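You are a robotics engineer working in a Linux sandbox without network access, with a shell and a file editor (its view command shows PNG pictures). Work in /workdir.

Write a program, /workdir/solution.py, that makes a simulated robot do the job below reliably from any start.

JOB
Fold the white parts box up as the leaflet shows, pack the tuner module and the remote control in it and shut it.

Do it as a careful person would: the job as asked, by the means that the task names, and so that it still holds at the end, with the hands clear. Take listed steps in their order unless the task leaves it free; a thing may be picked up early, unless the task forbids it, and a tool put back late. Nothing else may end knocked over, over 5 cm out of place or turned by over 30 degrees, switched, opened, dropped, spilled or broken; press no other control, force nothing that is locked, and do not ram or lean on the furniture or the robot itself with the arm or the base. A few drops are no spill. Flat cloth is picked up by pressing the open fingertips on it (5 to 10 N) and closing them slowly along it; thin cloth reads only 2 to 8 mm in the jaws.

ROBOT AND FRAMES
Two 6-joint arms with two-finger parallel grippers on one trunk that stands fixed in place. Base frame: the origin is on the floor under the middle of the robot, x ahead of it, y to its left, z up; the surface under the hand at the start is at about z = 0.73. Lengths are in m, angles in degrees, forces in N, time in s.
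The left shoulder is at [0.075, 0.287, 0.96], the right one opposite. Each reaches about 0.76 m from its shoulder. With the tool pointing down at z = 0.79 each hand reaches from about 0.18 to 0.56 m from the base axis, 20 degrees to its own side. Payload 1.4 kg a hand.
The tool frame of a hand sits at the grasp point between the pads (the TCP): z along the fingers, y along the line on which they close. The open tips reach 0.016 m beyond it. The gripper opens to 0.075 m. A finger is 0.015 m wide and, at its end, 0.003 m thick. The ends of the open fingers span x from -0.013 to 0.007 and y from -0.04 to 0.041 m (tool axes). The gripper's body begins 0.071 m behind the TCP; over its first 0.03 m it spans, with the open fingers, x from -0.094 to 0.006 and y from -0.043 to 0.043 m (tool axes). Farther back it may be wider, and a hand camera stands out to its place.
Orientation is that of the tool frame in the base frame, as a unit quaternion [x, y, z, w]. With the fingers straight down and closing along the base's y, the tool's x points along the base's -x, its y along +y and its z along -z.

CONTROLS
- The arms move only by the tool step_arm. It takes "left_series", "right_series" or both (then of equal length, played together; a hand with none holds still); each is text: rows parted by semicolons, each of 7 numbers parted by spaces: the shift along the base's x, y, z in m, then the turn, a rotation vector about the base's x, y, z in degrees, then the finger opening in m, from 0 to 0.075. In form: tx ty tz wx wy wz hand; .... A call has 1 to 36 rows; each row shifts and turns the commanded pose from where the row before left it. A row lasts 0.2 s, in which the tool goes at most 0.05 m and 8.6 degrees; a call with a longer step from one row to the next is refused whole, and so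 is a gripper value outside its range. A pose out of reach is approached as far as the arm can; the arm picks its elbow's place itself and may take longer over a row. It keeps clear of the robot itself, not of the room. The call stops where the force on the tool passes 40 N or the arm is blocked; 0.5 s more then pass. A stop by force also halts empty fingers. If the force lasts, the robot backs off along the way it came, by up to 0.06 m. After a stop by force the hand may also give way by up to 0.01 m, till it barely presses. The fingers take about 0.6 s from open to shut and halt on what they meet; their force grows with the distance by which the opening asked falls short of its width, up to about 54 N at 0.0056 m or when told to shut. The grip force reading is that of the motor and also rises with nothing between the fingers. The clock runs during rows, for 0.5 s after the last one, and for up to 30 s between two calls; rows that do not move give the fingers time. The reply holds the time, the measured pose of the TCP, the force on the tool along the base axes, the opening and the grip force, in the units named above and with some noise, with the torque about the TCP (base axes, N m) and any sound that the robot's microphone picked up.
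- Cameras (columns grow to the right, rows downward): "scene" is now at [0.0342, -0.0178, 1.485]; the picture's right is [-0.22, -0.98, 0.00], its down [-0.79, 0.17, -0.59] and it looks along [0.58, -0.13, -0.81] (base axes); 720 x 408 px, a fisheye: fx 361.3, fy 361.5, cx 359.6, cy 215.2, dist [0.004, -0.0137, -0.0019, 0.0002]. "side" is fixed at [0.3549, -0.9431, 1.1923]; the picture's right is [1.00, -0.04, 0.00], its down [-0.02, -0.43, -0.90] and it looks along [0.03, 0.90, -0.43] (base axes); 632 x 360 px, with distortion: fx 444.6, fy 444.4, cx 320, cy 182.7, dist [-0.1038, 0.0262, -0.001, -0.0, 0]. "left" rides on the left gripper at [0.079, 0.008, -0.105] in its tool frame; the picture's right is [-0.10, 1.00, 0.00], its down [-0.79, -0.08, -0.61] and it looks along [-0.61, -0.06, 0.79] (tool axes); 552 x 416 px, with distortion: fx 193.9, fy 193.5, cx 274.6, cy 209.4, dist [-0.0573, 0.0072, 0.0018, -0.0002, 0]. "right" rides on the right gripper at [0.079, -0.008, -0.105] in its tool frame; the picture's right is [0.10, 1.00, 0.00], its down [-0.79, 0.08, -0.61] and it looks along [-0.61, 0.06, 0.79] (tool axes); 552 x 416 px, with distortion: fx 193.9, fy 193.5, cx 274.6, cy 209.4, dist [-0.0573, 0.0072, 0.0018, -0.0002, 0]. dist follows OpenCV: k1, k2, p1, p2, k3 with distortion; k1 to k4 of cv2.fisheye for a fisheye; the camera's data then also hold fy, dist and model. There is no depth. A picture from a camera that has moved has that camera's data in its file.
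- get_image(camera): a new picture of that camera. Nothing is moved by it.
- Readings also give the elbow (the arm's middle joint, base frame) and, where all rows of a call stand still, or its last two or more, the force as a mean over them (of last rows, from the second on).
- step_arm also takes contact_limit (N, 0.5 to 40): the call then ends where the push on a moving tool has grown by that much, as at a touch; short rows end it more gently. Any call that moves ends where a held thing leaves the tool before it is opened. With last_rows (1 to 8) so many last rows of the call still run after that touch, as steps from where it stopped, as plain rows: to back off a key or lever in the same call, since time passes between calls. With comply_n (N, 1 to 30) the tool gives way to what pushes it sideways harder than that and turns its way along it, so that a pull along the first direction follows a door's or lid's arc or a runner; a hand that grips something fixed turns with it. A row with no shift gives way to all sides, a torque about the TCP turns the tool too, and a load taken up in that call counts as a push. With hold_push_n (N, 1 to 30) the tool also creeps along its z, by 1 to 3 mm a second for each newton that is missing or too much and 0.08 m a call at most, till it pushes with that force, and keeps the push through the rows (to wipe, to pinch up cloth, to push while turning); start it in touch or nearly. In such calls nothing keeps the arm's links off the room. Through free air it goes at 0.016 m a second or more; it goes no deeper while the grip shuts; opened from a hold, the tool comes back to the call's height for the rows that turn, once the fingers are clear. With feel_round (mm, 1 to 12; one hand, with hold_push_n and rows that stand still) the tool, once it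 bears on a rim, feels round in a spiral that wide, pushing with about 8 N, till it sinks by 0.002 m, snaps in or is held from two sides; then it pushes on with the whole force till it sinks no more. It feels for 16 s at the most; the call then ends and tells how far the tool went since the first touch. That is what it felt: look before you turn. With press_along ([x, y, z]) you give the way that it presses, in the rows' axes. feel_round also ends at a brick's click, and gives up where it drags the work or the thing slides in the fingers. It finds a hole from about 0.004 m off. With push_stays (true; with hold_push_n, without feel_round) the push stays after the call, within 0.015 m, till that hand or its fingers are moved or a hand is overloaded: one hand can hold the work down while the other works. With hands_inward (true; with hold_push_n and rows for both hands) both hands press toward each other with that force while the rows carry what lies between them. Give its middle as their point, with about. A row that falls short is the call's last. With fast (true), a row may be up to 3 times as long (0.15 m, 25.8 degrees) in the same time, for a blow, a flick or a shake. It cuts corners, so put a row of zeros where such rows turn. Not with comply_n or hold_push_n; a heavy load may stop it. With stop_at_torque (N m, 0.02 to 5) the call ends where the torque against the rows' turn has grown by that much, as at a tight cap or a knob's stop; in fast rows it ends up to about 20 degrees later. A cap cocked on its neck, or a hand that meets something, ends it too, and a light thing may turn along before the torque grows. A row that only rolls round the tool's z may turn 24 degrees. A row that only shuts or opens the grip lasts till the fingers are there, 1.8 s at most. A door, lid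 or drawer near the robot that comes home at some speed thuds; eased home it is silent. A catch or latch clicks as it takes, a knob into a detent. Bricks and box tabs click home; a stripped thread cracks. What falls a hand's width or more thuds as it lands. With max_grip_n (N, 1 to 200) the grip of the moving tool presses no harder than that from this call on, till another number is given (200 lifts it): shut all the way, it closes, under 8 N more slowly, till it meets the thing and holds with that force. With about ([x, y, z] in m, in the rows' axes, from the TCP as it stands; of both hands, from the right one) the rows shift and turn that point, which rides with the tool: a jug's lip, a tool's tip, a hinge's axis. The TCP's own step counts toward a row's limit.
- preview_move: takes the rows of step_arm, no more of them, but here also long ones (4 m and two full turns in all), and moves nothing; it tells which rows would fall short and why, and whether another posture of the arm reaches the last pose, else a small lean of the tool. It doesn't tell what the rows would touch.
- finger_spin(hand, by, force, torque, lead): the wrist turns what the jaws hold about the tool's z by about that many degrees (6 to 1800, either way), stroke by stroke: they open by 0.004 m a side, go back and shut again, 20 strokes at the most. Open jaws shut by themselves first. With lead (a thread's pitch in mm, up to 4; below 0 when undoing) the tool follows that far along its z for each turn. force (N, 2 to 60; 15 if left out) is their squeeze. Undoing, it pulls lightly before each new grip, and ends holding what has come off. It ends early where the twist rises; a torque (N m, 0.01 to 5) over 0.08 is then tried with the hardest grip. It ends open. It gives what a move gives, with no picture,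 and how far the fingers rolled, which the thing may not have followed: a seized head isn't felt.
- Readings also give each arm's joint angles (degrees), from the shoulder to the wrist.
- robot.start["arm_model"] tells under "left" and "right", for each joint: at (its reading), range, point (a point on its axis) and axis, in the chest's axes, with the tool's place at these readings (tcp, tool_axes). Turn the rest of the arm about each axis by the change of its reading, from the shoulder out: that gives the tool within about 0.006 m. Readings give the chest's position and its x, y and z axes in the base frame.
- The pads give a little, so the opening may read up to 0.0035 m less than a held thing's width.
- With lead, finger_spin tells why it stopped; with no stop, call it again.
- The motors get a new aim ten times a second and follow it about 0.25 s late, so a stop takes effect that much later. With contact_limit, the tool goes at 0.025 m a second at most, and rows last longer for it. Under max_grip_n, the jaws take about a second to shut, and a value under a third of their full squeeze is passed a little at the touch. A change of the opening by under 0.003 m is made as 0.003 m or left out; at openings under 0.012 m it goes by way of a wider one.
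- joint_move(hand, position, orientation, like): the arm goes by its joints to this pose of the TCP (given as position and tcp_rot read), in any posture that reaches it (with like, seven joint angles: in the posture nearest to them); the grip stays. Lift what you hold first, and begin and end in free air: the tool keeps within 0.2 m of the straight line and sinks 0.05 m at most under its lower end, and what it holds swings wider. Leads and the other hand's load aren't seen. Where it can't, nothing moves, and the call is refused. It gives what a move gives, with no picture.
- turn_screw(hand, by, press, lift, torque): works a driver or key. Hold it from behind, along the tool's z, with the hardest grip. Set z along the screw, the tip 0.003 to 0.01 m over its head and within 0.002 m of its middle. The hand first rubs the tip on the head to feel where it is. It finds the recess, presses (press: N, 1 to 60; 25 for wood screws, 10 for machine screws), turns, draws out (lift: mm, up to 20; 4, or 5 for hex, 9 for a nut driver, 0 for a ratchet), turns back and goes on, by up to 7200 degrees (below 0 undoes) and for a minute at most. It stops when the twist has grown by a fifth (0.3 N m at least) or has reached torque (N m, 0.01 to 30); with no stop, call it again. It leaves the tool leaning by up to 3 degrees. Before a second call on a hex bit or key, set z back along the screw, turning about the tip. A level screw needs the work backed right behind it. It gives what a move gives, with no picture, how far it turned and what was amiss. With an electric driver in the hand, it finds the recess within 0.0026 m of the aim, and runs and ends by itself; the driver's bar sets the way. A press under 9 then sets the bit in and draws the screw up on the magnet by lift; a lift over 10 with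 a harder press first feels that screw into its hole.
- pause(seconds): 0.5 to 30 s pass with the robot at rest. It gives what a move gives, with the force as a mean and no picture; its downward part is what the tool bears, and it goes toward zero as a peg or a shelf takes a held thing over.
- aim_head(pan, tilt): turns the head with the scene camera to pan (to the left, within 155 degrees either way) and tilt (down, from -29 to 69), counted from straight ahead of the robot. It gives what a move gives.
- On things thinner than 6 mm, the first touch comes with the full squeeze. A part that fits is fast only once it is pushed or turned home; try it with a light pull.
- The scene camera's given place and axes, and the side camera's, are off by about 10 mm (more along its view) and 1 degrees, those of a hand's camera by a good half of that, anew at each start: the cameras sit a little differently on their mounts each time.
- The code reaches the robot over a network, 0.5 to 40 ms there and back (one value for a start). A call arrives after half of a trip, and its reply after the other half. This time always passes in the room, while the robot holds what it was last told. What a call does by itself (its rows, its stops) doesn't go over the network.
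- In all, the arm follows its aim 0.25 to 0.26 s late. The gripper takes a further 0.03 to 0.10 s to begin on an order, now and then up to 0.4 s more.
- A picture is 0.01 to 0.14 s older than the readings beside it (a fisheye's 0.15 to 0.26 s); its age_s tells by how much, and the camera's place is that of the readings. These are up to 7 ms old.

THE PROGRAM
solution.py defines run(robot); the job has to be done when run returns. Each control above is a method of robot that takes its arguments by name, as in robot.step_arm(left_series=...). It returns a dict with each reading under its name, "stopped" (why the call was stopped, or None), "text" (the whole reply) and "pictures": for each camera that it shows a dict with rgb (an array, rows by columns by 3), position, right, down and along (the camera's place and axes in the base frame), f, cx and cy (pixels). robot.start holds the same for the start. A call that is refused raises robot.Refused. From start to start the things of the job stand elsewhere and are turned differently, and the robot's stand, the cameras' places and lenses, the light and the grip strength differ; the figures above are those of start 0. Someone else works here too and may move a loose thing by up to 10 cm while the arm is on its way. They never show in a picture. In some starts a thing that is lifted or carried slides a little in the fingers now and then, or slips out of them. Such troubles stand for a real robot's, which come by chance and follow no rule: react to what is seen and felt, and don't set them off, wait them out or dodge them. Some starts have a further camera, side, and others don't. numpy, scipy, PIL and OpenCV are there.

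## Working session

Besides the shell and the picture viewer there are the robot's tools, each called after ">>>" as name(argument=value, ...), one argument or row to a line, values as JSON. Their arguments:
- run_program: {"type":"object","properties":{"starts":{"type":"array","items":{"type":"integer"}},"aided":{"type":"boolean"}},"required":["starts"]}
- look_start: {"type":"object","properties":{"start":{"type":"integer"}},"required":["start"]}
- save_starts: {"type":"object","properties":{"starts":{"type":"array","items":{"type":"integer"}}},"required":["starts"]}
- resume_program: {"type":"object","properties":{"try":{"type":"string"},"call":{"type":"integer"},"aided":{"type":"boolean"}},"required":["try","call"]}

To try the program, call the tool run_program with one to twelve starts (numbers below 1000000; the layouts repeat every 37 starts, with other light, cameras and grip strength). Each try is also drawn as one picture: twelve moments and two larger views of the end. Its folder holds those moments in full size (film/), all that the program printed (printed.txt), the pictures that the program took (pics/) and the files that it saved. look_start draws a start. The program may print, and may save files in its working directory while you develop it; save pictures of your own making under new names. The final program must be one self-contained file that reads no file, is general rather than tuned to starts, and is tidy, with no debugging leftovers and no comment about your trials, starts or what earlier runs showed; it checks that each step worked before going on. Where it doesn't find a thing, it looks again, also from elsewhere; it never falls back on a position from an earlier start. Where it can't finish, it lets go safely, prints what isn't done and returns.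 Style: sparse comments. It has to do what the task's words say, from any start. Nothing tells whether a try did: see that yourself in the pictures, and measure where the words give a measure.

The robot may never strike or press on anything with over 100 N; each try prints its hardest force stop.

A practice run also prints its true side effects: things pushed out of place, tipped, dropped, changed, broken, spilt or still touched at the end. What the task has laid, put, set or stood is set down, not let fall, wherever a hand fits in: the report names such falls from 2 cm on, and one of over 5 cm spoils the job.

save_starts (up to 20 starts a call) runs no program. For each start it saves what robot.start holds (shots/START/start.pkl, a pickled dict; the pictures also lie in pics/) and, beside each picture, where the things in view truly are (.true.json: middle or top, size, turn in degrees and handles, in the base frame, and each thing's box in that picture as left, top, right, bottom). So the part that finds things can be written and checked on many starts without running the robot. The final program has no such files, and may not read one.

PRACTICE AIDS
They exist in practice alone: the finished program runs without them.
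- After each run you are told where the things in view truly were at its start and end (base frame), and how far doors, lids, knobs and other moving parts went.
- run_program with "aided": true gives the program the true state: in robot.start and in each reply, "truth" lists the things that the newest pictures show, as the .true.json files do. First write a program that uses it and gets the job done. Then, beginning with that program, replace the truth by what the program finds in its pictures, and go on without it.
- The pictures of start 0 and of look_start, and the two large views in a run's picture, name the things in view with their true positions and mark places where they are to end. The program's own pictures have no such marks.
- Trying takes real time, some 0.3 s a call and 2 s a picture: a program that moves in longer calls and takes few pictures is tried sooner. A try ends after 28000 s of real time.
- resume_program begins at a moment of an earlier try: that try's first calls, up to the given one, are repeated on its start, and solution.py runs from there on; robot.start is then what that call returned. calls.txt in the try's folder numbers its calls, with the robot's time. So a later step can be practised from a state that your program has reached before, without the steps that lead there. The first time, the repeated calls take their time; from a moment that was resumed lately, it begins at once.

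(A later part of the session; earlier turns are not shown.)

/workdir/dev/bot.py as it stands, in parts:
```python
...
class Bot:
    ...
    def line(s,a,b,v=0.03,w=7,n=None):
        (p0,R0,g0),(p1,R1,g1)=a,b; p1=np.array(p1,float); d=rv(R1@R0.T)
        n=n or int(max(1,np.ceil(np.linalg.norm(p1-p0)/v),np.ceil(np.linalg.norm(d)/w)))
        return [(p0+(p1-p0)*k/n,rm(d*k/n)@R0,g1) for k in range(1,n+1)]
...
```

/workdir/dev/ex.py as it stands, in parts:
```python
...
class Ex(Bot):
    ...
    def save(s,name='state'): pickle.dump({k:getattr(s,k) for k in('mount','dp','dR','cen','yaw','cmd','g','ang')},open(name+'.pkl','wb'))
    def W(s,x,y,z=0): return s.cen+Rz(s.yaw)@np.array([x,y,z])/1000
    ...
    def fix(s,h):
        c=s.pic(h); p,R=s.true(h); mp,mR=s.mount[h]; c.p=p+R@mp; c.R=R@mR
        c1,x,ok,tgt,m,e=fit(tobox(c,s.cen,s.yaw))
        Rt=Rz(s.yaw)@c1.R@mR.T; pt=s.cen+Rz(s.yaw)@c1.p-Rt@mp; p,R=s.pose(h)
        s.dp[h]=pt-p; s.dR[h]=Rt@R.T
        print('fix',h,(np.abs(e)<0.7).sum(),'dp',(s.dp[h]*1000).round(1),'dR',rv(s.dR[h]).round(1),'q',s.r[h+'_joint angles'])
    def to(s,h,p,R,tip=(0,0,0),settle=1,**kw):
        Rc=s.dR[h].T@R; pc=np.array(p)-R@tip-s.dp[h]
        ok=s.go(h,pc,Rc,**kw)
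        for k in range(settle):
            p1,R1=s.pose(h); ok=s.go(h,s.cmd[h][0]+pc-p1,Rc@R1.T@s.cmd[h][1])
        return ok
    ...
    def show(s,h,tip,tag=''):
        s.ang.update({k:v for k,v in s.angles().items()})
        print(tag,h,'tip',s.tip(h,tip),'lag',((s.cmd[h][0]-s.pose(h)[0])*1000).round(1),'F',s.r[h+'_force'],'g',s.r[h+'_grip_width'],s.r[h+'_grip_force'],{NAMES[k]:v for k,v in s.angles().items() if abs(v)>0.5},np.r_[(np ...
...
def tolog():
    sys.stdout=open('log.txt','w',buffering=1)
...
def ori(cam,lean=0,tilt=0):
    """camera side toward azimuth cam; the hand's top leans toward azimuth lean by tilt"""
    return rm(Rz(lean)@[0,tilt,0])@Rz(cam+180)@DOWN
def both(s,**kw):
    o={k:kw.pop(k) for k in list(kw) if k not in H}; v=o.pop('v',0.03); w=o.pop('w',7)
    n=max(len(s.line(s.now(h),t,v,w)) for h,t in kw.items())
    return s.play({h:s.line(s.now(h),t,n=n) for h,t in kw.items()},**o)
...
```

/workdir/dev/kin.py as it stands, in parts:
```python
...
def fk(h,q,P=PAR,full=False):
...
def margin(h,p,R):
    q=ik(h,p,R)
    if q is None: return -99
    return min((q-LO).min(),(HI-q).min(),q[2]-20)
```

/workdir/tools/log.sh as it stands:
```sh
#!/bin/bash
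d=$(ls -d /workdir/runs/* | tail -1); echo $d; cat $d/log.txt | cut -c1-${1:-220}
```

View /workdir/view/m.png

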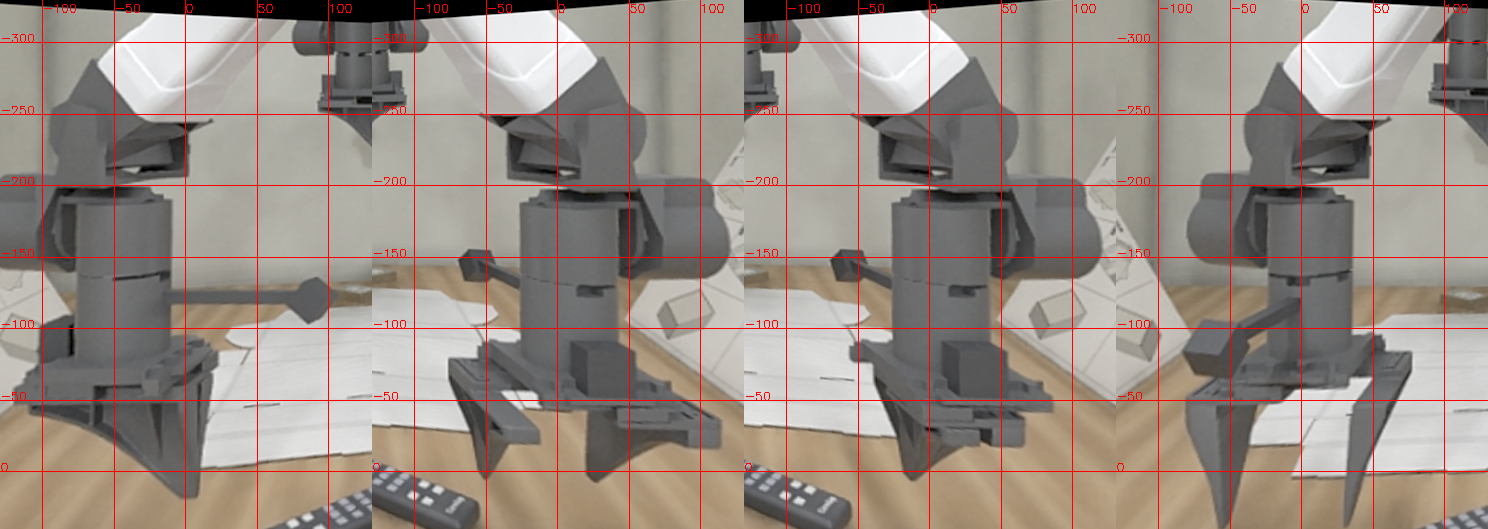

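```bash
cd /workdir; cat > solution.py <<'E'
import sys; sys.path.insert(0,'/workdir/dev')
from ex import *
def run(robot):
    tolog(); b=Ex(robot); y=b.yaw
    th=np.array([0.006,0,0.015]); tp=np.array([0.006,0,0.015])
    Rh=ori(y,y,25); Rp=rm(Rz(y)@[0,-8,0])@ori(y+90,y+90,20)
    b.both(left=(b.W(70,0,120),Rh,0.075),right=(b.W(-175,0,120),Rp,0.0))
    b.to('left',b.W(50,0,50),Rh,th); b.fix('left')
    b.to('right',b.W(-165,0,50),Rp,tp); b.fix('right')
    b.to('left',b.W(50,0,10),Rh,th); b.by('left',[0,0,-0.037],v=0.01); b.show('left',th)
    b.to('right',b.W(-163,0,8),Rp,tp); b.show('right',tp)
    b.by('right',[0,0,-0.018],v=0.006); b.show('right',tp)
    b.by('right',Rz(y)@[0.03,0,0],v=0.01); b.show('right',tp)
    b.pic('right'); b.pic('side'); b.save()
    c=b.cmd['right'][0].copy()
    for a in (20,35,50,65,80,95,110):
        t=np.radians(a); r=0.058 if a<=50 else 0.058-(a-50)/60*0.012
        lead=np.interp(a,[0,50,65],[0,0,-0.012])
        b.go('right',c+Rz(y)@[0.058-r*np.cos(t)+lead,0,r*np.sin(t)+0.012-0.008*(a>60)],v=0.012); b.show('right',tp,a)
    b.pic('side')
    b.by('right',Rz(y)@[-0.05,0,0]); b.show('right',tp)
    b.r=robot.pause(seconds=5); b.truth=b.r['truth']; b.show('right',tp)
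    b.r=robot.pause(seconds=25); b.truth=b.r['truth']; b.show('right',tp)
    b.pic('side')
E
```

```text
(no output)
```

>>> run_program(
  starts=[2],
  aided=true,
)

```text
start 2: the program ran to its end; ended at 53 s after 28 calls; force stops 1, the hardest at 40 N; side effects: parts box is still touched; picture: runs/010_start2/film.png
truly, at the start (base frame, m): white parts box middle [0.371, 0.095, 0.731], turned 134.0 degrees; tuner module middle [0.49, 0.369, 0.738], turned 153.0 degrees; white parts box inside top [0.37, 0.093, 0.733], turned 134.0 degrees; remote control middle [0.379, -0.312, 0.738], turned 47.0 degrees; white parts box left lid wing middle [0.307, -0.126, 0.731], turned to 0.0 degrees (shut 90.0, open 0.0); white parts box left back ear middle [0.388, -0.064, 0.731], turned to 0.0 degrees (shut 90.0, open 0.0); white parts box lid middle [0.23, -0.042, 0.731], turned to -0.0 degrees (shut 90.0, open 0.0); white parts box back wall middle [0.299, 0.024, 0.731], turned to -0.0 degrees (shut 90.0, open 0.0); white parts box lid flap middle [0.165, -0.105, 0.731], turned to 0.0 degrees (shut 90.0, open 0.0); white parts box left side middle [0.459, 0.004, 0.731], turned to -0.0 degrees (shut 90.0, open 0.0); white parts box right lid wing middle [0.149, 0.038, 0.731], turned to 0.0 degrees (shut 90.0, open 0.0); white parts box right back ear middle [0.214, 0.117, 0.731], turned to 0.0 degrees (shut 90.0, open 0.0); white parts box left front ear middle [0.529, 0.072, 0.731], turned to -0.0 degrees (shut 90.0, open 0.0); white parts box right front ear middle [0.354, 0.253, 0.731], turned to -0.0 degrees (shut 90.0, open 0.0); white parts box right side middle [0.284, 0.185, 0.731], turned to 0.0 degrees (shut 90.0, open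 0.0); white parts box front wall middle [0.444, 0.165, 0.731], turned to -0.0 degrees (shut 90.0, open 0.0)
truly, at the end (base frame, m): white parts box middle [0.371, 0.094, 0.731], turned 134.0 degrees; tuner module middle [0.49, 0.369, 0.738], turned 153.0 degrees; white parts box inside top [0.37, 0.093, 0.733], turned 134.0 degrees; remote control middle [0.379, -0.312, 0.738], turned 47.0 degrees; white parts box left side middle [0.459, 0.004, 0.732], turned to 0.9 degrees (shut 90.0, open 0.0); white parts box right side middle [0.284, 0.184, 0.732], turned to 0.1 degrees (shut 90.0, open 0.0); white parts box left front ear middle [0.529, 0.072, 0.732], turned to 0.0 degrees (shut 90.0, open 0.0); white parts box back wall middle [0.299, 0.024, 0.731], turned to 0.0 degrees (shut 90.0, open 0.0); white parts box front wall middle [0.444, 0.164, 0.732], turned to 0.0 degrees (shut 90.0, open 0.0); white parts box left back ear middle [0.389, -0.064, 0.732], turned to 0.1 degrees (shut 90.0, open 0.0); white parts box right back ear middle [0.214, 0.116, 0.732], turned to 0.1 degrees (shut 90.0, open 0.0); white parts box right front ear middle [0.354, 0.252, 0.732], turned to -0.0 degrees (shut 90.0, open 0.0); white parts box wall top middle [0.467, 0.187, 0.732], turned to -0.0 degrees (shut 90.0, open 0.0); white parts box inner wall middle [0.49, 0.209, 0.732], turned to -0.0 degrees (shut 90.0, open 0.0); white parts box lid middle [0.231, -0.042, 0.732], turned to -0.0 degrees (shut 90.0, open 0.0); white parts box right lid wing middle [0.149, 0.037, 0.731], turned to 0.0 degrees (shut 90.0, open 0.0)
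truly, parts that move: white parts box left lid wing turns from 90 (shut) to 0 (open) degrees: 0 at the start, 0 to 0 on the way, -0 at the end; white parts box left back ear turns from 90 (shut) to 0 (open) degrees: 0 at the start, 0 to 0.1 on the way, 0.1 at the end; white parts box lid turns from 90 (shut) to 0 (open) degrees: -0 at the start, -0 to -0 on the way, -0 at the end; white parts box back wall turns from 90 (shut) to 0 (open) degrees: -0 at the start, -0 to -0 on the way, 0 at the end; white parts box lid flap turns from 90 (shut) to 0 (open) degrees: 0 at the start, 0 to 0 on the way, 0 at the end; white parts box left side turns from 90 (shut) to 0 (open) degrees: -0 at the start, -0 to 0.9 on the way, 0.9 at the end; white parts box right lid wing turns from 90 (shut) to 0 (open) degrees: 0 at the start, 0 to 0 on the way, 0 at the end; white parts box right back ear turns from 90 (shut) to 0 (open) degrees: 0 at the start, 0 to 0.1 on the way, 0.1 at the end
```

```bash
cd /workdir; tools/log.sh
```

```text
/workdir/runs/010_start2
fix left 151 dp [ 2.2  8.3 -3.3] dR [ 1.2  0.2 -0.7] q [30.0, 15.4, 0.0, 134.8, 5.9, 83.3, -14.9]
fix right 140 dp [0.5 5.9 0.9] dR [-0.1 -3.  -0.4] q [29.9, 54.6, 0.0, 67.1, 40.4, 77.9, -10.9]
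   >> ['stops so far: 1, the hardest at 40 N', 'stopped in row 4 (left hand): the force on the tool passed its limit at 40 N (the readings are from after the stop); the commanded pose is now the measured one']
 left tip [53.1 -0.2  2. ] lag [0. 0. 0.] F [0.1, 0.0, 3.7] g 0.075 0.1 {} [ 0. -1.  1.  0.  0.]
   >> ['stops so far: 1, the hardest at 40 N']
   >> ['stops so far: 1, the hardest at 40 N']
 right tip [-164.5   -2.8   10.7] lag [ -2.3   0.9 -12.2] F [-10.9, -4.7, 1.3] g 0.0 39.4 {} [ 0. -1.  1.  0.  0.]
   >> ['stops so far: 1, the hardest at 40 N']
 right tip [-166.1   -6.3    0.4] lag [ -5.9  -0.3 -19.9] F [-2.5, -1.2, 3.7] g 0.0 38.9 {} [ 0. -1.  1.  0.  0.]
   >> ['stops so far: 1, the hardest at 40 N']
 right tip [-161.6   -6.4    0.1] lag [-23.1  17.6 -19.7] F [7.0, -1.2, 3.6] g 0.0 39.0 {} [ 0. -1.  1.  0.  0.]
   >> ['stops so far: 1, the hardest at 40 N']
20 right tip [-137.7   -5.2   13.3] lag [-8.5  3.8 -1. ] F [6.1, 3.4, -2.8] g 0.0 39.3 {'sideL': 0.9} [ 0. -1.  1.  0.  0.]
   >> ['stops so far: 1, the hardest at 40 N']
35 right tip [-130.    -2.7   24.8] lag [-6.5  5.2  1. ] F [4.6, 2.2, -2.4] g 0.0 38.5 {'sideL': 0.9} [ 0. -1.  1.  0.  0.]
   >> ['stops so far: 1, the hardest at 40 N']
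50 right tip [-119.    -4.6   37.3] lag [-7.3  3.4 -0.4] F [7.5, 5.2, -2.1] g 0.0 38.7 {'sideL': 0.9} [ 0. -1.  1.  0.  0.]
   >> ['stops so far: 1, the hardest at 40 N']
65 right tip [-117.    -4.    37.4] lag [-6.9  3.8 -3.1] F [2.6, 1.8, -1.3] g 0.0 39.2 {'sideL': 0.9} [ 0. -1.  1.  0.  0.]
   >> ['stops so far: 1, the hardest at 40 N']
80 right tip [-100.2   -0.8   35.7] lag [-3.1  4.1  0. ] F [1.3, 0.0, -1.2] g 0.0 39.1 {'sideL': 0.9} [ 0. -1.  1.  0.  0.]
   >> ['stops so far: 1, the hardest at 40 N']
95 right tip [-86.8  -1.7  35. ] lag [-3.6  3.5 -1.7] F [5.6, 4.4, -0.8] g 0.0 38.6 {'sideL': 0.9} [ 0. -1.  1.  0.  0.]
   >> ['stops so far: 1, the hardest at 40 N']
110 right tip [-75.3  -1.8  31. ] lag [-3.6  3.4 -3.3] F [5.0, 3.5, -1.4] g 0.0 38.9 {'sideL': 0.9} [ 0. -1.  1.  0.  0.]
   >> ['stops so far: 1, the hardest at 40 N']
 right tip [-125.1   -6.1   40.6] lag [ -6.2   0.4 -12.9] F [-11.9, -6.9, 0.7] g 0.0 38.4 {'sideL': 0.9} [ 0. -1.  1.  0.  0.]
 right tip [-126.    -6.2   41. ] lag [ -6.9   1.1 -13.3] F [-5.1, -3.3, 1.4] g 0.0 38.9 {'sideL': 0.9} [ 0. -1.  1.  0.  0.]
 right tip [-126.    -6.6   40.6] lag [ -7.2   0.8 -12.9] F [-3.5, -1.7, 1.1] g 0.0 39.3 {'sideL': 0.9} [ 0. -1.  1.  0.  0.]
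```

```bash
cd /workdir; cat > solution.py <<'E'
import sys; sys.path.insert(0,'/workdir/dev')
from ex import *
def run(robot):
    tolog(); b=Ex(robot); rng=np.random.default_rng(int(b.cen[0]*1000)); D=[]
    def rec(tag): D.append((tag,dict(b.cmd),{k:v for k,v in b.r.items() if k not in('pictures','truth')}))
    rec('start')
    for k in range(14):
        T={}
        for h,s in (('left',1),('right',-1)):
            while 1:
                p=np.array([rng.uniform(.33,.52),s*rng.uniform(.15,.3),rng.uniform(.83,.92)]); R=ori(180+rng.uniform(-90,90),rng.uniform(0,360),rng.uniform(0,30))
                if margin(h,p,R)>12: break
            T[h]=(p,R,0.075)
        b.both(**T); rec('far')
        for j in range(6):
            T2={}
            for h in H:
                q=ik(h,*b.cmd[h]); dq=rng.choice([-1,1],6)*rng.uniform(0.3,5,6)*(1 if j<4 else 0.3); T2[h]=(*fk(h,q+dq),0.075)
            b.both(**T2,v=rng.choice([0.004,0.012,0.04])); rec('near')
        if k%4==0:
            b.r=robot.pause(seconds=3); rec('pause')
    pickle.dump(D,open('D.pkl','wb'))
E
```

```text
(no output)
```

>>> run_program(
  starts=[15,13],
  aided=true,
)

```text
start 15: the program ran to its end; ended at 171 s after 102 calls; force stops 0; side effects: none; picture: runs/011_start15/film.png
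truly, at the start (base frame, m): white parts box middle [0.521, 0.059, 0.731], turned 168.0 degrees; tuner module middle [0.584, 0.329, 0.738], turned 64.0 degrees; white parts box inside top [0.521, 0.057, 0.733], turned 168.0 degrees; remote control middle [0.553, -0.365, 0.738], turned 137.0 degrees; white parts box right lid wing middle [0.369, -0.113, 0.731], turned to 0.0 degrees (shut 90.0, open 0.0); white parts box lid middle [0.481, -0.133, 0.731], turned to -0.0 degrees (shut 90.0, open 0.0); white parts box lid flap middle [0.462, -0.222, 0.731], turned to -0.0 degrees (shut 90.0, open 0.0); white parts box right back ear middle [0.378, -0.011, 0.731], turned to 0.0 degrees (shut 90.0, open 0.0); white parts box back wall middle [0.501, -0.04, 0.731], turned to -0.0 degrees (shut 90.0, open 0.0); white parts box right side middle [0.398, 0.085, 0.731], turned to -0.0 degrees (shut 90.0, open 0.0); white parts box right front ear middle [0.419, 0.18, 0.731], turned to -0.0 degrees (shut 90.0, open 0.0); white parts box left lid wing middle [0.592, -0.159, 0.731], turned to 0.0 degrees (shut 90.0, open 0.0); white parts box left back ear middle [0.624, -0.062, 0.731], turned to 0.0 degrees (shut 90.0, open 0.0); white parts box front wall middle [0.542, 0.158, 0.731], turned to -0.0 degrees (shut 90.0, open 0.0); white parts box wall top middle [0.549, 0.189, 0.731], turned to -0.0 degrees (shut 90.0, open 0.0); white parts box inner wall middle [0.555, 0.221, 0.731], turned to -0.0 degrees (shut 90.0, open 0.0)
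truly, at the end (base frame, m): white parts box middle [0.521, 0.059, 0.731], turned 168.0 degrees; tuner module middle [0.584, 0.329, 0.738], turned 64.0 degrees; white parts box inside top [0.521, 0.057, 0.733], turned 168.0 degrees; remote control middle [0.553, -0.365, 0.738], turned 137.0 degrees; white parts box lid flap middle [0.462, -0.222, 0.731], turned to -0.0 degrees (shut 90.0, open 0.0); white parts box left lid wing middle [0.592, -0.159, 0.731], turned to 0.0 degrees (shut 90.0, open 0.0); white parts box lid middle [0.481, -0.133, 0.731], turned to -0.0 degrees (shut 90.0, open 0.0); white parts box back wall middle [0.501, -0.04, 0.731], turned to -0.0 degrees (shut 90.0, open 0.0); white parts box left back ear middle [0.624, -0.062, 0.731], turned to 0.0 degrees (shut 90.0, open 0.0); white parts box right lid wing middle [0.369, -0.113, 0.731], turned to 0.0 degrees (shut 90.0, open 0.0); white parts box right front ear middle [0.419, 0.18, 0.731], turned to -0.0 degrees (shut 90.0, open 0.0); white parts box right side middle [0.398, 0.085, 0.731], turned to -0.0 degrees (shut 90.0, open 0.0); white parts box right back ear middle [0.378, -0.011, 0.731], turned to 0.0 degrees (shut 90.0, open 0.0); white parts box front wall middle [0.542, 0.158, 0.731], turned to -0.0 degrees (shut 90.0, open 0.0); white parts box wall top middle [0.549, 0.189, 0.731], turned to -0.0 degrees (shut 90.0, open 0.0); white parts box left side middle [0.644, 0.033, 0.731], turned to 0.0 degrees (shut 90.0, open 0.0)
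truly, parts that move: white parts box right lid wing turns from 90 (shut) to 0 (open) degrees: 0 at the start, 0 to 0 on the way, 0 at the end; white parts box lid turns from 90 (shut) to 0 (open) degrees: -0 at the start, -0 to -0 on the way, -0 at the end; white parts box lid flap turns from 90 (shut) to 0 (open) degrees: -0 at the start, -0 to -0 on the way, -0 at the end; white parts box right back ear turns from 90 (shut) to 0 (open) degrees: 0 at the start, 0 to 0 on the way, 0 at the end; white parts box back wall turns from 90 (shut) to 0 (open) degrees: -0 at the start, -0 to -0 on the way, -0 at the end; white parts box right side turns from 90 (shut) to 0 (open) degrees: -0 at the start, -0 to -0 on the way, -0 at the end; white parts box right front ear turns from 90 (shut) to 0 (open) degrees: -0 at the start, -0 to -0 on the way, -0 at the end; white parts box left lid wing turns from 90 (shut) to 0 (open) degrees: 0 at the start, 0 to 0 on the way, 0 at the end

start 13: the program ran to its end; ended at 182 s after 102 calls; force stops 1, the hardest at 40 N; side effects: none; picture: runs/011_start13/film.png
truly, at the start (base frame, m): white parts box middle [0.508, 0.072, 0.731], turned 163.0 degrees; tuner module middle [0.555, 0.332, 0.738], turned -135.0 degrees; white parts box inside top [0.508, 0.071, 0.733], turned 163.0 degrees; remote control middle [0.612, -0.385, 0.738], turned 147.0 degrees; white parts box right lid wing middle [0.34, -0.084, 0.731], turned to 0.0 degrees (shut 90.0, open 0.0); white parts box right front ear middle [0.418, 0.203, 0.731], turned to -0.0 degrees (shut 90.0, open 0.0); white parts box right side middle [0.388, 0.11, 0.731], turned to -0.0 degrees (shut 90.0, open 0.0); white parts box right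 back ear middle [0.359, 0.017, 0.731], turned to 0.0 degrees (shut 90.0, open 0.0); white parts box lid middle [0.449, -0.115, 0.731], turned to -0.0 degrees (shut 90.0, open 0.0); white parts box lid flap middle [0.422, -0.202, 0.731], turned to -0.0 degrees (shut 90.0, open 0.0); white parts box back wall middle [0.478, -0.024, 0.731], turned to -0.0 degrees (shut 90.0, open 0.0); white parts box front wall middle [0.538, 0.168, 0.731], turned to -0.0 degrees (shut 90.0, open 0.0); white parts box wall top middle [0.548, 0.199, 0.731], turned to -0.0 degrees (shut 90.0, open 0.0); white parts box inner wall middle [0.558, 0.23, 0.731], turned to -0.0 degrees (shut 90.0, open 0.0); white parts box left lid wing middle [0.557, -0.152, 0.731], turned to 0.0 degrees (shut 90.0, open 0.0); white parts box left back ear middle [0.599, -0.059, 0.731], turned to 0.0 degrees (shut 90.0, open 0.0)
truly, at the end (base frame, m): white parts box middle [0.508, 0.072, 0.731], turned 163.0 degrees; tuner module middle [0.555, 0.332, 0.738], turned -135.0 degrees; white parts box inside top [0.508, 0.071, 0.733], turned 163.0 degrees; remote control middle [0.612, -0.385, 0.738], turned 147.0 degrees; white parts box lid flap middle [0.422, -0.202, 0.731], turned to -0.0 degrees (shut 90.0, open 0.0); white parts box lid middle [0.449, -0.115, 0.731], turned to -0.0 degrees (shut 90.0, open 0.0); white parts box left lid wing middle [0.557, -0.152, 0.731], turned to 0.0 degrees (shut 90.0, open 0.0); white parts box right lid wing middle [0.34, -0.084, 0.731], turned to 0.0 degrees (shut 90.0, open 0.0); green magnet ring middle [0.438, -0.536, 0.745], turned -78.0 degrees; white parts box right front ear middle [0.418, 0.203, 0.731], turned to -0.0 degrees (shut 90.0, open 0.0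); white parts box inner wall middle [0.558, 0.23, 0.731], turned to -0.0 degrees (shut 90.0, open 0.0); white parts box wall top middle [0.548, 0.199, 0.731], turned to -0.0 degrees (shut 90.0, open 0.0); white parts box front wall middle [0.538, 0.168, 0.731], turned to -0.0 degrees (shut 90.0, open 0.0); spacer ring middle [0.538, -0.535, 0.745], turned -90.0 degrees; white parts box right side middle [0.388, 0.11, 0.731], turned to -0.0 degrees (shut 90.0, open 0.0); white parts box back wall middle [0.478, -0.024, 0.731], turned to -0.0 degrees (shut 90.0, open 0.0)
truly, parts that move: white parts box right lid wing turns from 90 (shut) to 0 (open) degrees: 0 at the start, 0 to 0 on the way, 0 at the end; white parts box right front ear turns from 90 (shut) to 0 (open) degrees: -0 at the start, -0 to -0 on the way, -0 at the end; white parts box right side turns from 90 (shut) to 0 (open) degrees: -0 at the start, -0 to -0 on the way, -0 at the end; white parts box right back ear turns from 90 (shut) to 0 (open) degrees: 0 at the start, 0 to 0 on the way, 0 at the end; white parts box lid turns from 90 (shut) to 0 (open) degrees: -0 at the start, -0 to -0 on the way, -0 at the end; white parts box lid flap turns from 90 (shut) to 0 (open) degrees: -0 at the start, -0 to -0 on the way, -0 at the end; white parts box back wall turns from 90 (shut) to 0 (open) degrees: -0 at the start, -0 to -0 on the way, -0 at the end; white parts box front wall turns from 90 (shut) to 0 (open) degrees: -0 at the start, -0 to -0 on the way, -0 at the end
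```

```bash
cd /workdir; grep -h stopped runs/011_start13/log.txt | cut -c1-250; cat > tools/plot.py <<'E'
import numpy as np,cv2
def plot(panels,cols,f='/workdir/view/m.png',w=330,h=240):
    ims=[]
    for name,sets in panels:
        im=np.full((h,w,3),255,np.uint8); X=np.concatenate([np.ravel(s[0]) for s in sets]); Y=np.concatenate([np.ravel(s[1]) for s in sets])
        x0,x1,y0,y1=X.min(),X.max()+1e-9,Y.min(),Y.max()+1e-9; u=lambda x:int(40+(x-x0)/(x1-x0)*(w-50)); v=lambda y:int(h-20-(y-y0)/(y1-y0)*(h-40))
        if x0<0<x1: cv2.line(im,(u(0),0),(u(0),h),(200,200,200))
        if y0<0<y1: cv2.line(im,(0,v(0)),(w,v(0)),(200,200,200))
        for s,c in zip(sets,[(255,0,0),(0,0,255),(0,160,0),(0,0,0),(200,0,200),(0,160,200)]*5):
            for x,y in zip(np.ravel(s[0]),np.ravel(s[1])): cv2.circle(im,(u(x),v(y)),2,c,-1)
        for t,p in((name,(60,12)),('%.3g'%x0,(35,h-4)),('%.3g'%x1,(w-45,h-4)),('%.3g'%y0,(0,h-20)),('%.3g'%y1,(0,24))): cv2.putText(im,t,p,0,0.4,(0,0,0))
        ims.append(im)
    while len(ims)%cols: ims.append(ims[0]*0)
    cv2.imwrite(f,np.vstack([np.hstack(ims[i:i+cols]) for i in range(0,len(ims),cols)]))
E
cat > /tmp/a.py <<'E'
import sys; sys.path[:0]=['/workdir/dev','/workdir/tools']
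from ex import *; from plot import plot
S=[]
for st in(15,13):
    D=pickle.load(open(f'runs/011_start{st}/D.pkl','rb'))
    for h in H:
        qc=np.array([ik(h,*c[h]) for t,c,r in D]); q=np.array([ik(h,r[h+'_position'],Rot.from_quat(r[h+'_tcp_rot']).as_matrix()) for t,c,r in D])
        qj=np.array([r[h+'_joint angles'] for t,c,r in D])[:,[0,1,3,4,5,6]]
        print((q-qj).mean(0),(q-qj).std(0))
        S.append((qc,q,np.array([t for t,c,r in D])))
plot([('J%d'%j,[(np.clip(np.diff(q[:,j]),-6,6),(qc-q)[1:,j]) for qc,q,t in S]) for j in range(6)],3,w=420,h=300)
E
python /tmp/a.py
```

```text
   >> ['stops so far: 1, the hardest at 40 N', 'stopped in row 2 (right hand): the force on the tool passed its limit at 40 N (the readings are from after the stop); the commanded pose is now the measured one']
[ 0.01    0.0139  0.0416 -0.063   0.0062 -0.0039] [0.0392 0.0525 0.0657 0.0648 0.0522 0.0543]
[-0.001   0.0361  0.0288 -0.0686 -0.0032 -0.0123] [0.0388 0.0655 0.086  0.0863 0.0551 0.056 ]
[ 0.0023  0.0228  0.0351 -0.0545  0.0076 -0.0042] [0.04   0.0631 0.0863 0.0794 0.0581 0.0593]
[-0.0012  0.0172  0.0433 -0.0617  0.005  -0.006 ] [0.0386 0.0596 0.0757 0.0733 0.057  0.0525]
```

View /workdir/view/m.png

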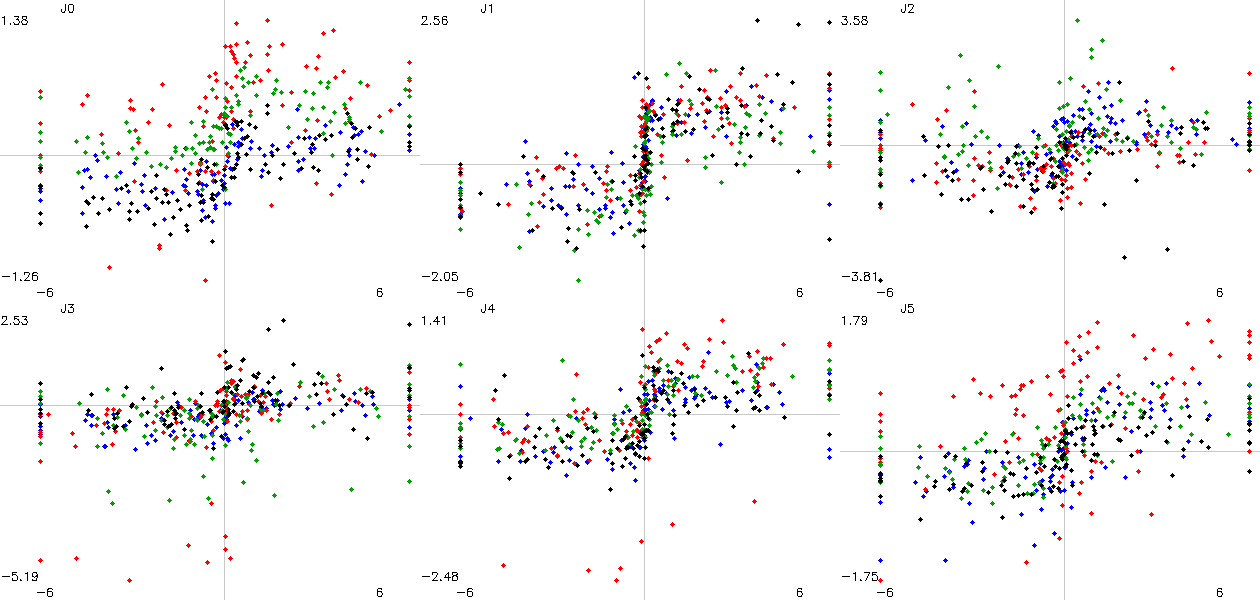

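```bash
cd /workdir; cat > /tmp/a.py <<'E'
import sys; sys.path[:0]=['/workdir/dev','/workdir/tools']
from ex import *; from plot import plot
D=pickle.load(open(f'runs/011_start15/D.pkl','rb')); h='left'
qp=None
np.set_printoptions(precision=2)
def jac(h,q):
    p,R=fk(h,q); J=[]
    for j in range(6):
        p1,R1=fk(h,q+np.eye(6)[j]*0.01); J.append(np.r_[(p1-p),np.radians(rv(R1@R.T))]/np.radians(0.01))
    return np.array(J).T
for t,c,r in D[:32]:
    qc=ik(h,*c[h]); q=ik(h,r[h+'_position'],Rot.from_quat(r[h+'_tcp_rot']).as_matrix())
    tau=jac(h,q).T@np.r_[r[h+'_force'],r[h+'_torque']]
    if qp is not None: print(t[:3],'%5.1f'%r['time'],*['%5.1f'%x for x in np.clip(qc-qp,-9,9)],'|',*['%5.2f'%x for x in qc-q],'|',*['%5.2f'%x for x in tau])
    qp=qc
D=pickle.load(open(f'runs/011_start13/D.pkl','rb'))
for i,(t,c,r) in enumerate(D):
    if r['stopped']: print(i,t,D[i-1][1]['right'],D[i-1][2]['right_joint angles'],r['right_position'],r['right_joint angles'],r['right_force'])
E
python /tmp/a.py
```

```text
far   3.9  -5.0   5.9   9.0  -9.0   9.0   9.0 | -0.32  0.50  0.37 -0.34  0.44  0.13 |  0.32 -0.40 -0.33  0.03 -0.24 -0.04
nea   4.8  -1.0  -2.6  -1.6  -2.1   1.4  -1.1 | -0.56 -0.95 -0.34 -0.40  0.24 -0.51 |  0.12  1.01  1.55  0.72 -0.08 -0.13
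nea   6.1  -4.6   2.4  -3.8  -4.5  -2.8  -3.3 | -0.59  0.58 -0.47 -0.60 -0.71 -0.70 |  0.42  1.19  3.22  2.10 -0.08 -0.25
nea   7.0   0.6   2.0   3.4   4.7  -2.2  -4.3 | -0.06  0.65  0.32  0.28 -0.51 -0.55 | -0.25 -0.58 -1.22 -0.67  0.09  0.17
nea   8.0  -0.8  -2.7   2.1  -1.2   2.1  -4.7 | -0.50 -0.77  0.09  0.05  0.22 -0.42 |  0.13  0.04 -0.53 -0.45 -0.19  0.17
nea   8.7   0.1  -0.7   0.9  -1.5   1.3   1.2 | -0.25 -0.60 -0.02  0.08  0.54  0.15 |  0.12 -0.38 -1.53 -1.07 -0.21  0.19
nea   9.9   0.3   0.3  -1.4   0.4   1.4  -0.8 | -0.21 -0.28 -0.72  0.16  0.29 -0.54 |  0.29  1.15  1.48  0.48 -0.20 -0.05
pau  13.4   0.0   0.0   0.0   0.0   0.0   0.0 | -0.20 -0.30 -0.64  0.11  0.29 -0.53 | -0.12  0.92  1.17  0.36  0.04 -0.03
far  17.5  -9.0   9.0  -9.0  -6.4  -9.0  -2.3 | -0.33  1.15 -1.05  0.01 -0.74 -0.23 |  0.60  0.50  1.81  1.24 -0.04 -0.19
nea  18.7   2.5   4.3  -1.7  -4.3   1.3   1.4 |  0.10  0.98 -0.76 -0.50  0.29  0.23 | -0.33  0.13  0.46  0.37  0.02  0.01
nea  19.6  -1.1  -0.9   2.2   2.3  -2.2   4.4 | -0.29  0.12  0.43  0.14 -0.68  0.61 |  0.16 -0.44 -1.12 -0.73 -0.02  0.05
nea  20.6  -3.6  -0.6   4.6   4.1   3.5   4.6 | -0.48 -0.41  0.73 -0.32  0.18  0.49 | -0.49 -0.81 -2.28 -1.48 -0.02  0.20
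nea  21.5   0.9   4.8   4.9  -3.5  -0.8  -2.8 |  0.12  1.05  0.19 -0.59 -0.49 -0.86 | -0.42 -1.01 -1.03 -0.23 -0.13  0.12
nea  22.3  -1.4  -0.2  -0.8  -0.6   0.4  -0.7 | -0.39  0.77 -0.51 -0.40 -0.26 -0.79 |  0.45 -0.03  0.62  0.56 -0.26 -0.00
nea  23.0  -1.3   0.2  -0.1  -0.8   0.7   0.7 | -0.30  0.82 -0.44 -0.36  0.12 -0.03 |  0.36  0.30  1.05  0.73 -0.18 -0.12
far  25.6   8.9  -9.0  -0.8  -8.3   9.0  -9.0 |  0.22 -0.43 -0.83 -0.62  0.29 -0.69 | -0.21  0.87  1.02  0.42  0.07 -0.04
nea  26.5   4.3  -2.2  -0.9   2.8   2.1   3.1 |  0.22 -0.26 -1.15  0.40  0.25  0.46 | -0.13  1.64  1.58  0.43  0.15 -0.14
nea  27.8   2.7  -0.8  -3.5   4.7   0.4  -1.6 |  0.18 -0.31 -0.86  0.26  0.08 -0.39 |  0.01  0.50 -0.14 -0.41  0.01  0.07
nea  28.8   4.3  -1.9  -3.3   0.8   4.6   2.8 |  0.29 -0.51 -0.69  0.16  0.33  0.64 | -0.33  1.81  2.44  1.15  0.16 -0.22
nea  30.3  -5.0   1.4   2.8   1.7  -3.8   3.1 | -0.15  0.62  0.67  0.03 -0.50  0.63 |  0.13 -1.04 -1.16 -0.47 -0.10  0.06
nea  31.1  -1.4   1.4  -0.7  -0.3  -1.2  -0.2 | -0.31  0.55  0.06 -0.17 -0.58  0.22 |  0.28  0.22  1.33  1.04 -0.00 -0.18
nea  31.8  -1.1   1.1  -0.7   0.3  -0.4  -1.2 | -0.13  0.72 -0.57  0.05 -0.48 -0.16 |  0.29  0.75  2.51  1.76 -0.05 -0.20
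far  35.8   4.7  -4.7   7.7   9.0   0.1  -9.0 |  0.05 -0.16  0.30  0.23  0.37 -0.61 | -0.01 -0.58 -2.29 -1.66 -0.01 -0.19
nea  36.7   2.9   3.3  -1.0  -3.9   0.6  -0.8 |  0.08  0.49 -0.20 -1.13  0.31 -0.53 | -0.23  0.13 -0.15 -0.17  0.03 -0.06
nea  37.8  -2.7  -4.0   1.0  -3.5  -2.2   0.4 | -0.65 -0.43  0.42 -0.30 -0.82 -0.06 |  0.42  0.25 -0.24 -0.35 -0.18  0.01
nea  39.8  -2.4  -1.9   3.6  -4.1   0.9   1.9 | -0.07 -0.45  0.59 -0.66  0.22  0.73 |  0.12 -1.03 -2.76 -1.74  0.01 -0.29
nea  42.5   0.9  -4.4  -0.6  -0.4  -4.4  -5.0 |  0.27 -0.36 -0.29 -0.29 -0.63 -0.34 |  0.09  1.09  0.68  0.00 -0.03  0.10
nea  43.5   0.6   1.3   1.0  -1.1  -0.6   0.5 |  0.07  0.91  0.28 -0.43 -0.73  0.22 | -0.18 -0.75 -0.71 -0.14  0.14 -0.06
nea  44.8   1.5  -1.5   0.7   1.0  -0.4  -1.1 |  0.04 -0.42  0.39  0.14 -0.79 -0.41 | -0.44 -0.35 -1.49 -1.13  0.26 -0.16
far  50.0  -9.0   9.0  -9.0   9.0   9.0   9.0 | -0.30  0.80 -0.20 -0.66 -0.64  0.41 |  0.49  0.60  2.06  1.50 -0.06 -0.35
nea  50.9   4.4   0.6   0.8   4.3  -4.8   3.0 |  0.06  1.14  0.35 -0.17 -0.70  0.57 | -0.53 -1.07 -1.65 -0.84  0.16  0.06
77 near (array([ 0.44, -0.27,  0.77]), array([[-0.56, -0.76, -0.34],
       [-0.79,  0.61, -0.05],
       [ 0.25,  0.24, -0.94]])) [9.3, 61.6, 0.0, 63.6, 73.2, 90.1, -43.3] [0.4224, -0.2631, 0.7607] [10.8, 64.5, 0.0, 63.9, 75.3, 90.1, -45.6] [3.0, 0.3, 0.4]
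```

```bash
cd /workdir; cat > solution.py <<'E'
import sys; sys.path.insert(0,'/workdir/dev')
from ex import *
def run(robot):
    tolog(); b=Ex(robot); D=[]
    def rec(tag): D.append((tag,dict(b.cmd),{k:v for k,v in b.r.items() if k not in('pictures','truth')}))
    h='right'; b.go('left',[0.35,0.35,1.0])
    for p,R in (([0.42,-0.32,0.77],ori(180)),([0.5,-0.33,0.77],ori(240,180,25)),([0.38,-0.3,0.77],ori(130,270,25))):
        b.go(h,np.array(p)+[0,0,0.05],R,g=0.0); b.go(h,p); rec('free')
        for k in range(6): b.by(h,[0,0,-0.012],v=0.003); rec('down')
        for d in ([1,0,0],[-1,0,0],[-1,0,0],[1,0,0],[0,1,0],[0,-1,0],[0,-1,0],[0,1,0]):
            for k in range(2):
                b.by(h,np.array(d)*0.018,v=0.006); b.r=robot.pause(seconds=1); rec('side')
        b.by(h,[0,0,0.12])
    pickle.dump(D,open('D.pkl','wb'))
E
cat >> dev/kin.py <<'E'
def jac(h,q,tip=(0,0,0)):
    p,R=fk(h,q); p=p+R@tip; J=[]
    for j in range(6):
        p1,R1=fk(h,q+np.eye(6)[j]*0.01); J.append(np.r_[p1+R1@tip-p,Rot.from_matrix(R1@R.T).as_rotvec()]/np.radians(0.01))
    return np.array(J).T
E
```

```text
(no output)
```

>>> run_program(
  starts=[15],
)

```text
start 15: the program crashed; ended at 0 s after 0 calls; force stops 0; side effects: none; picture: runs/012_start15/film.png
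truly, at the start (base frame, m): white parts box middle [0.521, 0.059, 0.731], turned 168.0 degrees; tuner module middle [0.584, 0.329, 0.738], turned 64.0 degrees; white parts box inside top [0.521, 0.057, 0.733], turned 168.0 degrees; remote control middle [0.553, -0.365, 0.738], turned 137.0 degrees; white parts box right lid wing middle [0.369, -0.113, 0.731], turned to 0.0 degrees (shut 90.0, open 0.0); white parts box lid middle [0.481, -0.133, 0.731], turned to -0.0 degrees (shut 90.0, open 0.0); white parts box lid flap middle [0.462, -0.222, 0.731], turned to -0.0 degrees (shut 90.0, open 0.0); white parts box right back ear middle [0.378, -0.011, 0.731], turned to 0.0 degrees (shut 90.0, open 0.0); white parts box back wall middle [0.501, -0.04, 0.731], turned to -0.0 degrees (shut 90.0, open 0.0); white parts box right side middle [0.398, 0.085, 0.731], turned to -0.0 degrees (shut 90.0, open 0.0); white parts box right front ear middle [0.419, 0.18, 0.731], turned to -0.0 degrees (shut 90.0, open 0.0); white parts box left lid wing middle [0.592, -0.159, 0.731], turned to 0.0 degrees (shut 90.0, open 0.0); white parts box left back ear middle [0.624, -0.062, 0.731], turned to 0.0 degrees (shut 90.0, open 0.0); white parts box front wall middle [0.542, 0.158, 0.731], turned to -0.0 degrees (shut 90.0, open 0.0); white parts box wall top middle [0.549, 0.189, 0.731], turned to -0.0 degrees (shut 90.0, open 0.0); white parts box inner wall middle [0.555, 0.221, 0.731], turned to -0.0 degrees (shut 90.0, open 0.0)
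truly, at the end (base frame, m): white parts box middle [0.521, 0.059, 0.731], turned 168.0 degrees; tuner module middle [0.584, 0.329, 0.738], turned 64.0 degrees; white parts box inside top [0.521, 0.057, 0.733], turned 168.0 degrees; remote control middle [0.553, -0.365, 0.738], turned 137.0 degrees; white parts box right lid wing middle [0.369, -0.113, 0.731], turned to 0.0 degrees (shut 90.0, open 0.0); white parts box lid middle [0.481, -0.133, 0.731], turned to -0.0 degrees (shut 90.0, open 0.0); white parts box lid flap middle [0.462, -0.222, 0.731], turned to -0.0 degrees (shut 90.0, open 0.0); white parts box right back ear middle [0.378, -0.011, 0.731], turned to 0.0 degrees (shut 90.0, open 0.0); white parts box back wall middle [0.501, -0.04, 0.731], turned to -0.0 degrees (shut 90.0, open 0.0); white parts box right side middle [0.398, 0.085, 0.731], turned to -0.0 degrees (shut 90.0, open 0.0); white parts box right front ear middle [0.419, 0.18, 0.731], turned to -0.0 degrees (shut 90.0, open 0.0); white parts box left lid wing middle [0.592, -0.159, 0.731], turned to 0.0 degrees (shut 90.0, open 0.0); white parts box left back ear middle [0.624, -0.062, 0.731], turned to 0.0 degrees (shut 90.0, open 0.0); white parts box front wall middle [0.542, 0.158, 0.731], turned to -0.0 degrees (shut 90.0, open 0.0); white parts box wall top middle [0.549, 0.189, 0.731], turned to -0.0 degrees (shut 90.0, open 0.0); white parts box inner wall middle [0.555, 0.221, 0.731], turned to -0.0 degrees (shut 90.0, open 0.0)
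truly, parts that move: white parts box right lid wing turns from 90 (shut) to 0 (open) degrees: 0 at the start, 0 to 0 on the way, 0 at the end; white parts box lid turns from 90 (shut) to 0 (open) degrees: -0 at the start, -0 to -0 on the way, -0 at the end; white parts box lid flap turns from 90 (shut) to 0 (open) degrees: -0 at the start, -0 to -0 on the way, -0 at the end; white parts box right back ear turns from 90 (shut) to 0 (open) degrees: 0 at the start, 0 to 0 on the way, 0 at the end; white parts box back wall turns from 90 (shut) to 0 (open) degrees: -0 at the start, -0 to -0 on the way, -0 at the end; white parts box right side turns from 90 (shut) to 0 (open) degrees: -0 at the start, -0 to -0 on the way, -0 at the end; white parts box right front ear turns from 90 (shut) to 0 (open) degrees: -0 at the start, -0 to -0 on the way, -0 at the end; white parts box left lid wing turns from 90 (shut) to 0 (open) degrees: 0 at the start, 0 to 0 on the way, 0 at the end
Traceback (most recent call last):
  File "solution.py", line 4, in run
    tolog(); b=Ex(robot); D=[]
               ~~^^^^^^^
  File "/workdir/dev/ex.py", line 10, in __init__
    s.cen,s.yaw=np.array([*s.box()[0][:2],0.73]),s.box()[1]
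                           ~~~~~^^
  File "/workdir/dev/bot.py", line 57, in box
    t=[t for t in s.truth if t['name']=='white parts box']
                  ^^^^^^^
TypeError: 'NoneType' object is not iterable
```

>>> run_program(
  starts=[15],
  aided=true,
)

```text
start 15: the program ran to its end; ended at 184 s after 124 calls; force stops 1, the hardest at 40 N; side effects: none; picture: runs/013_start15/film.png
truly, at the start (base frame, m): white parts box middle [0.521, 0.059, 0.731], turned 168.0 degrees; tuner module middle [0.584, 0.329, 0.738], turned 64.0 degrees; white parts box inside top [0.521, 0.057, 0.733], turned 168.0 degrees; remote control middle [0.553, -0.365, 0.738], turned 137.0 degrees; white parts box right lid wing middle [0.369, -0.113, 0.731], turned to 0.0 degrees (shut 90.0, open 0.0); white parts box lid middle [0.481, -0.133, 0.731], turned to -0.0 degrees (shut 90.0, open 0.0); white parts box lid flap middle [0.462, -0.222, 0.731], turned to -0.0 degrees (shut 90.0, open 0.0); white parts box right back ear middle [0.378, -0.011, 0.731], turned to 0.0 degrees (shut 90.0, open 0.0); white parts box back wall middle [0.501, -0.04, 0.731], turned to -0.0 degrees (shut 90.0, open 0.0); white parts box right side middle [0.398, 0.085, 0.731], turned to -0.0 degrees (shut 90.0, open 0.0); white parts box right front ear middle [0.419, 0.18, 0.731], turned to -0.0 degrees (shut 90.0, open 0.0); white parts box left lid wing middle [0.592, -0.159, 0.731], turned to 0.0 degrees (shut 90.0, open 0.0); white parts box left back ear middle [0.624, -0.062, 0.731], turned to 0.0 degrees (shut 90.0, open 0.0); white parts box front wall middle [0.542, 0.158, 0.731], turned to -0.0 degrees (shut 90.0, open 0.0); white parts box wall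 top middle [0.549, 0.189, 0.731], turned to -0.0 degrees (shut 90.0, open 0.0); white parts box inner wall middle [0.555, 0.221, 0.731], turned to -0.0 degrees (shut 90.0, open 0.0)
truly, at the end (base frame, m): white parts box middle [0.521, 0.059, 0.731], turned 168.0 degrees; tuner module middle [0.584, 0.329, 0.738], turned 64.0 degrees; white parts box inside top [0.521, 0.057, 0.733], turned 168.0 degrees; remote control middle [0.553, -0.365, 0.738], turned 137.0 degrees; white parts box lid flap middle [0.462, -0.222, 0.731], turned to -0.0 degrees (shut 90.0, open 0.0); white parts box right lid wing middle [0.369, -0.113, 0.731], turned to 0.0 degrees (shut 90.0, open 0.0); white parts box lid middle [0.481, -0.133, 0.731], turned to -0.0 degrees (shut 90.0, open 0.0); green magnet ring middle [0.388, -0.536, 0.745], turned -78.0 degrees; white parts box left lid wing middle [0.592, -0.159, 0.731], turned to 0.0 degrees (shut 90.0, open 0.0); spacer ring middle [0.488, -0.535, 0.745], turned -90.0 degrees; white parts box back wall middle [0.501, -0.04, 0.731], turned to -0.0 degrees (shut 90.0, open 0.0); white parts box right back ear middle [0.378, -0.011, 0.731], turned to 0.0 degrees (shut 90.0, open 0.0); blue magnet ring middle [0.388, -0.602, 0.745], turned -78.0 degrees; white parts box right front ear middle [0.419, 0.18, 0.731], turned to -0.0 degrees (shut 90.0, open 0.0); red magnet ring middle [0.483, -0.6, 0.745], turned -105.0 degrees; white parts box left back ear middle [0.624, -0.062, 0.731], turned to 0.0 degrees (shut 90.0, open 0.0)
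truly, parts that move: white parts box right lid wing turns from 90 (shut) to 0 (open) degrees: 0 at the start, 0 to 0 on the way, 0 at the end; white parts box lid turns from 90 (shut) to 0 (open) degrees: -0 at the start, -0 to -0 on the way, -0 at the end; white parts box lid flap turns from 90 (shut) to 0 (open) degrees: -0 at the start, -0 to -0 on the way, -0 at the end; white parts box right back ear turns from 90 (shut) to 0 (open) degrees: 0 at the start, 0 to 0 on the way, 0 at the end; white parts box back wall turns from 90 (shut) to 0 (open) degrees: -0 at the start, -0 to -0 on the way, -0 at the end; white parts box right side turns from 90 (shut) to 0 (open) degrees: -0 at the start, -0 to -0 on the way, -0 at the end; white parts box right front ear turns from 90 (shut) to 0 (open) degrees: -0 at the start, -0 to -0 on the way, -0 at the end; white parts box left lid wing turns from 90 (shut) to 0 (open) degrees: 0 at the start, 0 to 0 on the way, 0 at the end
```

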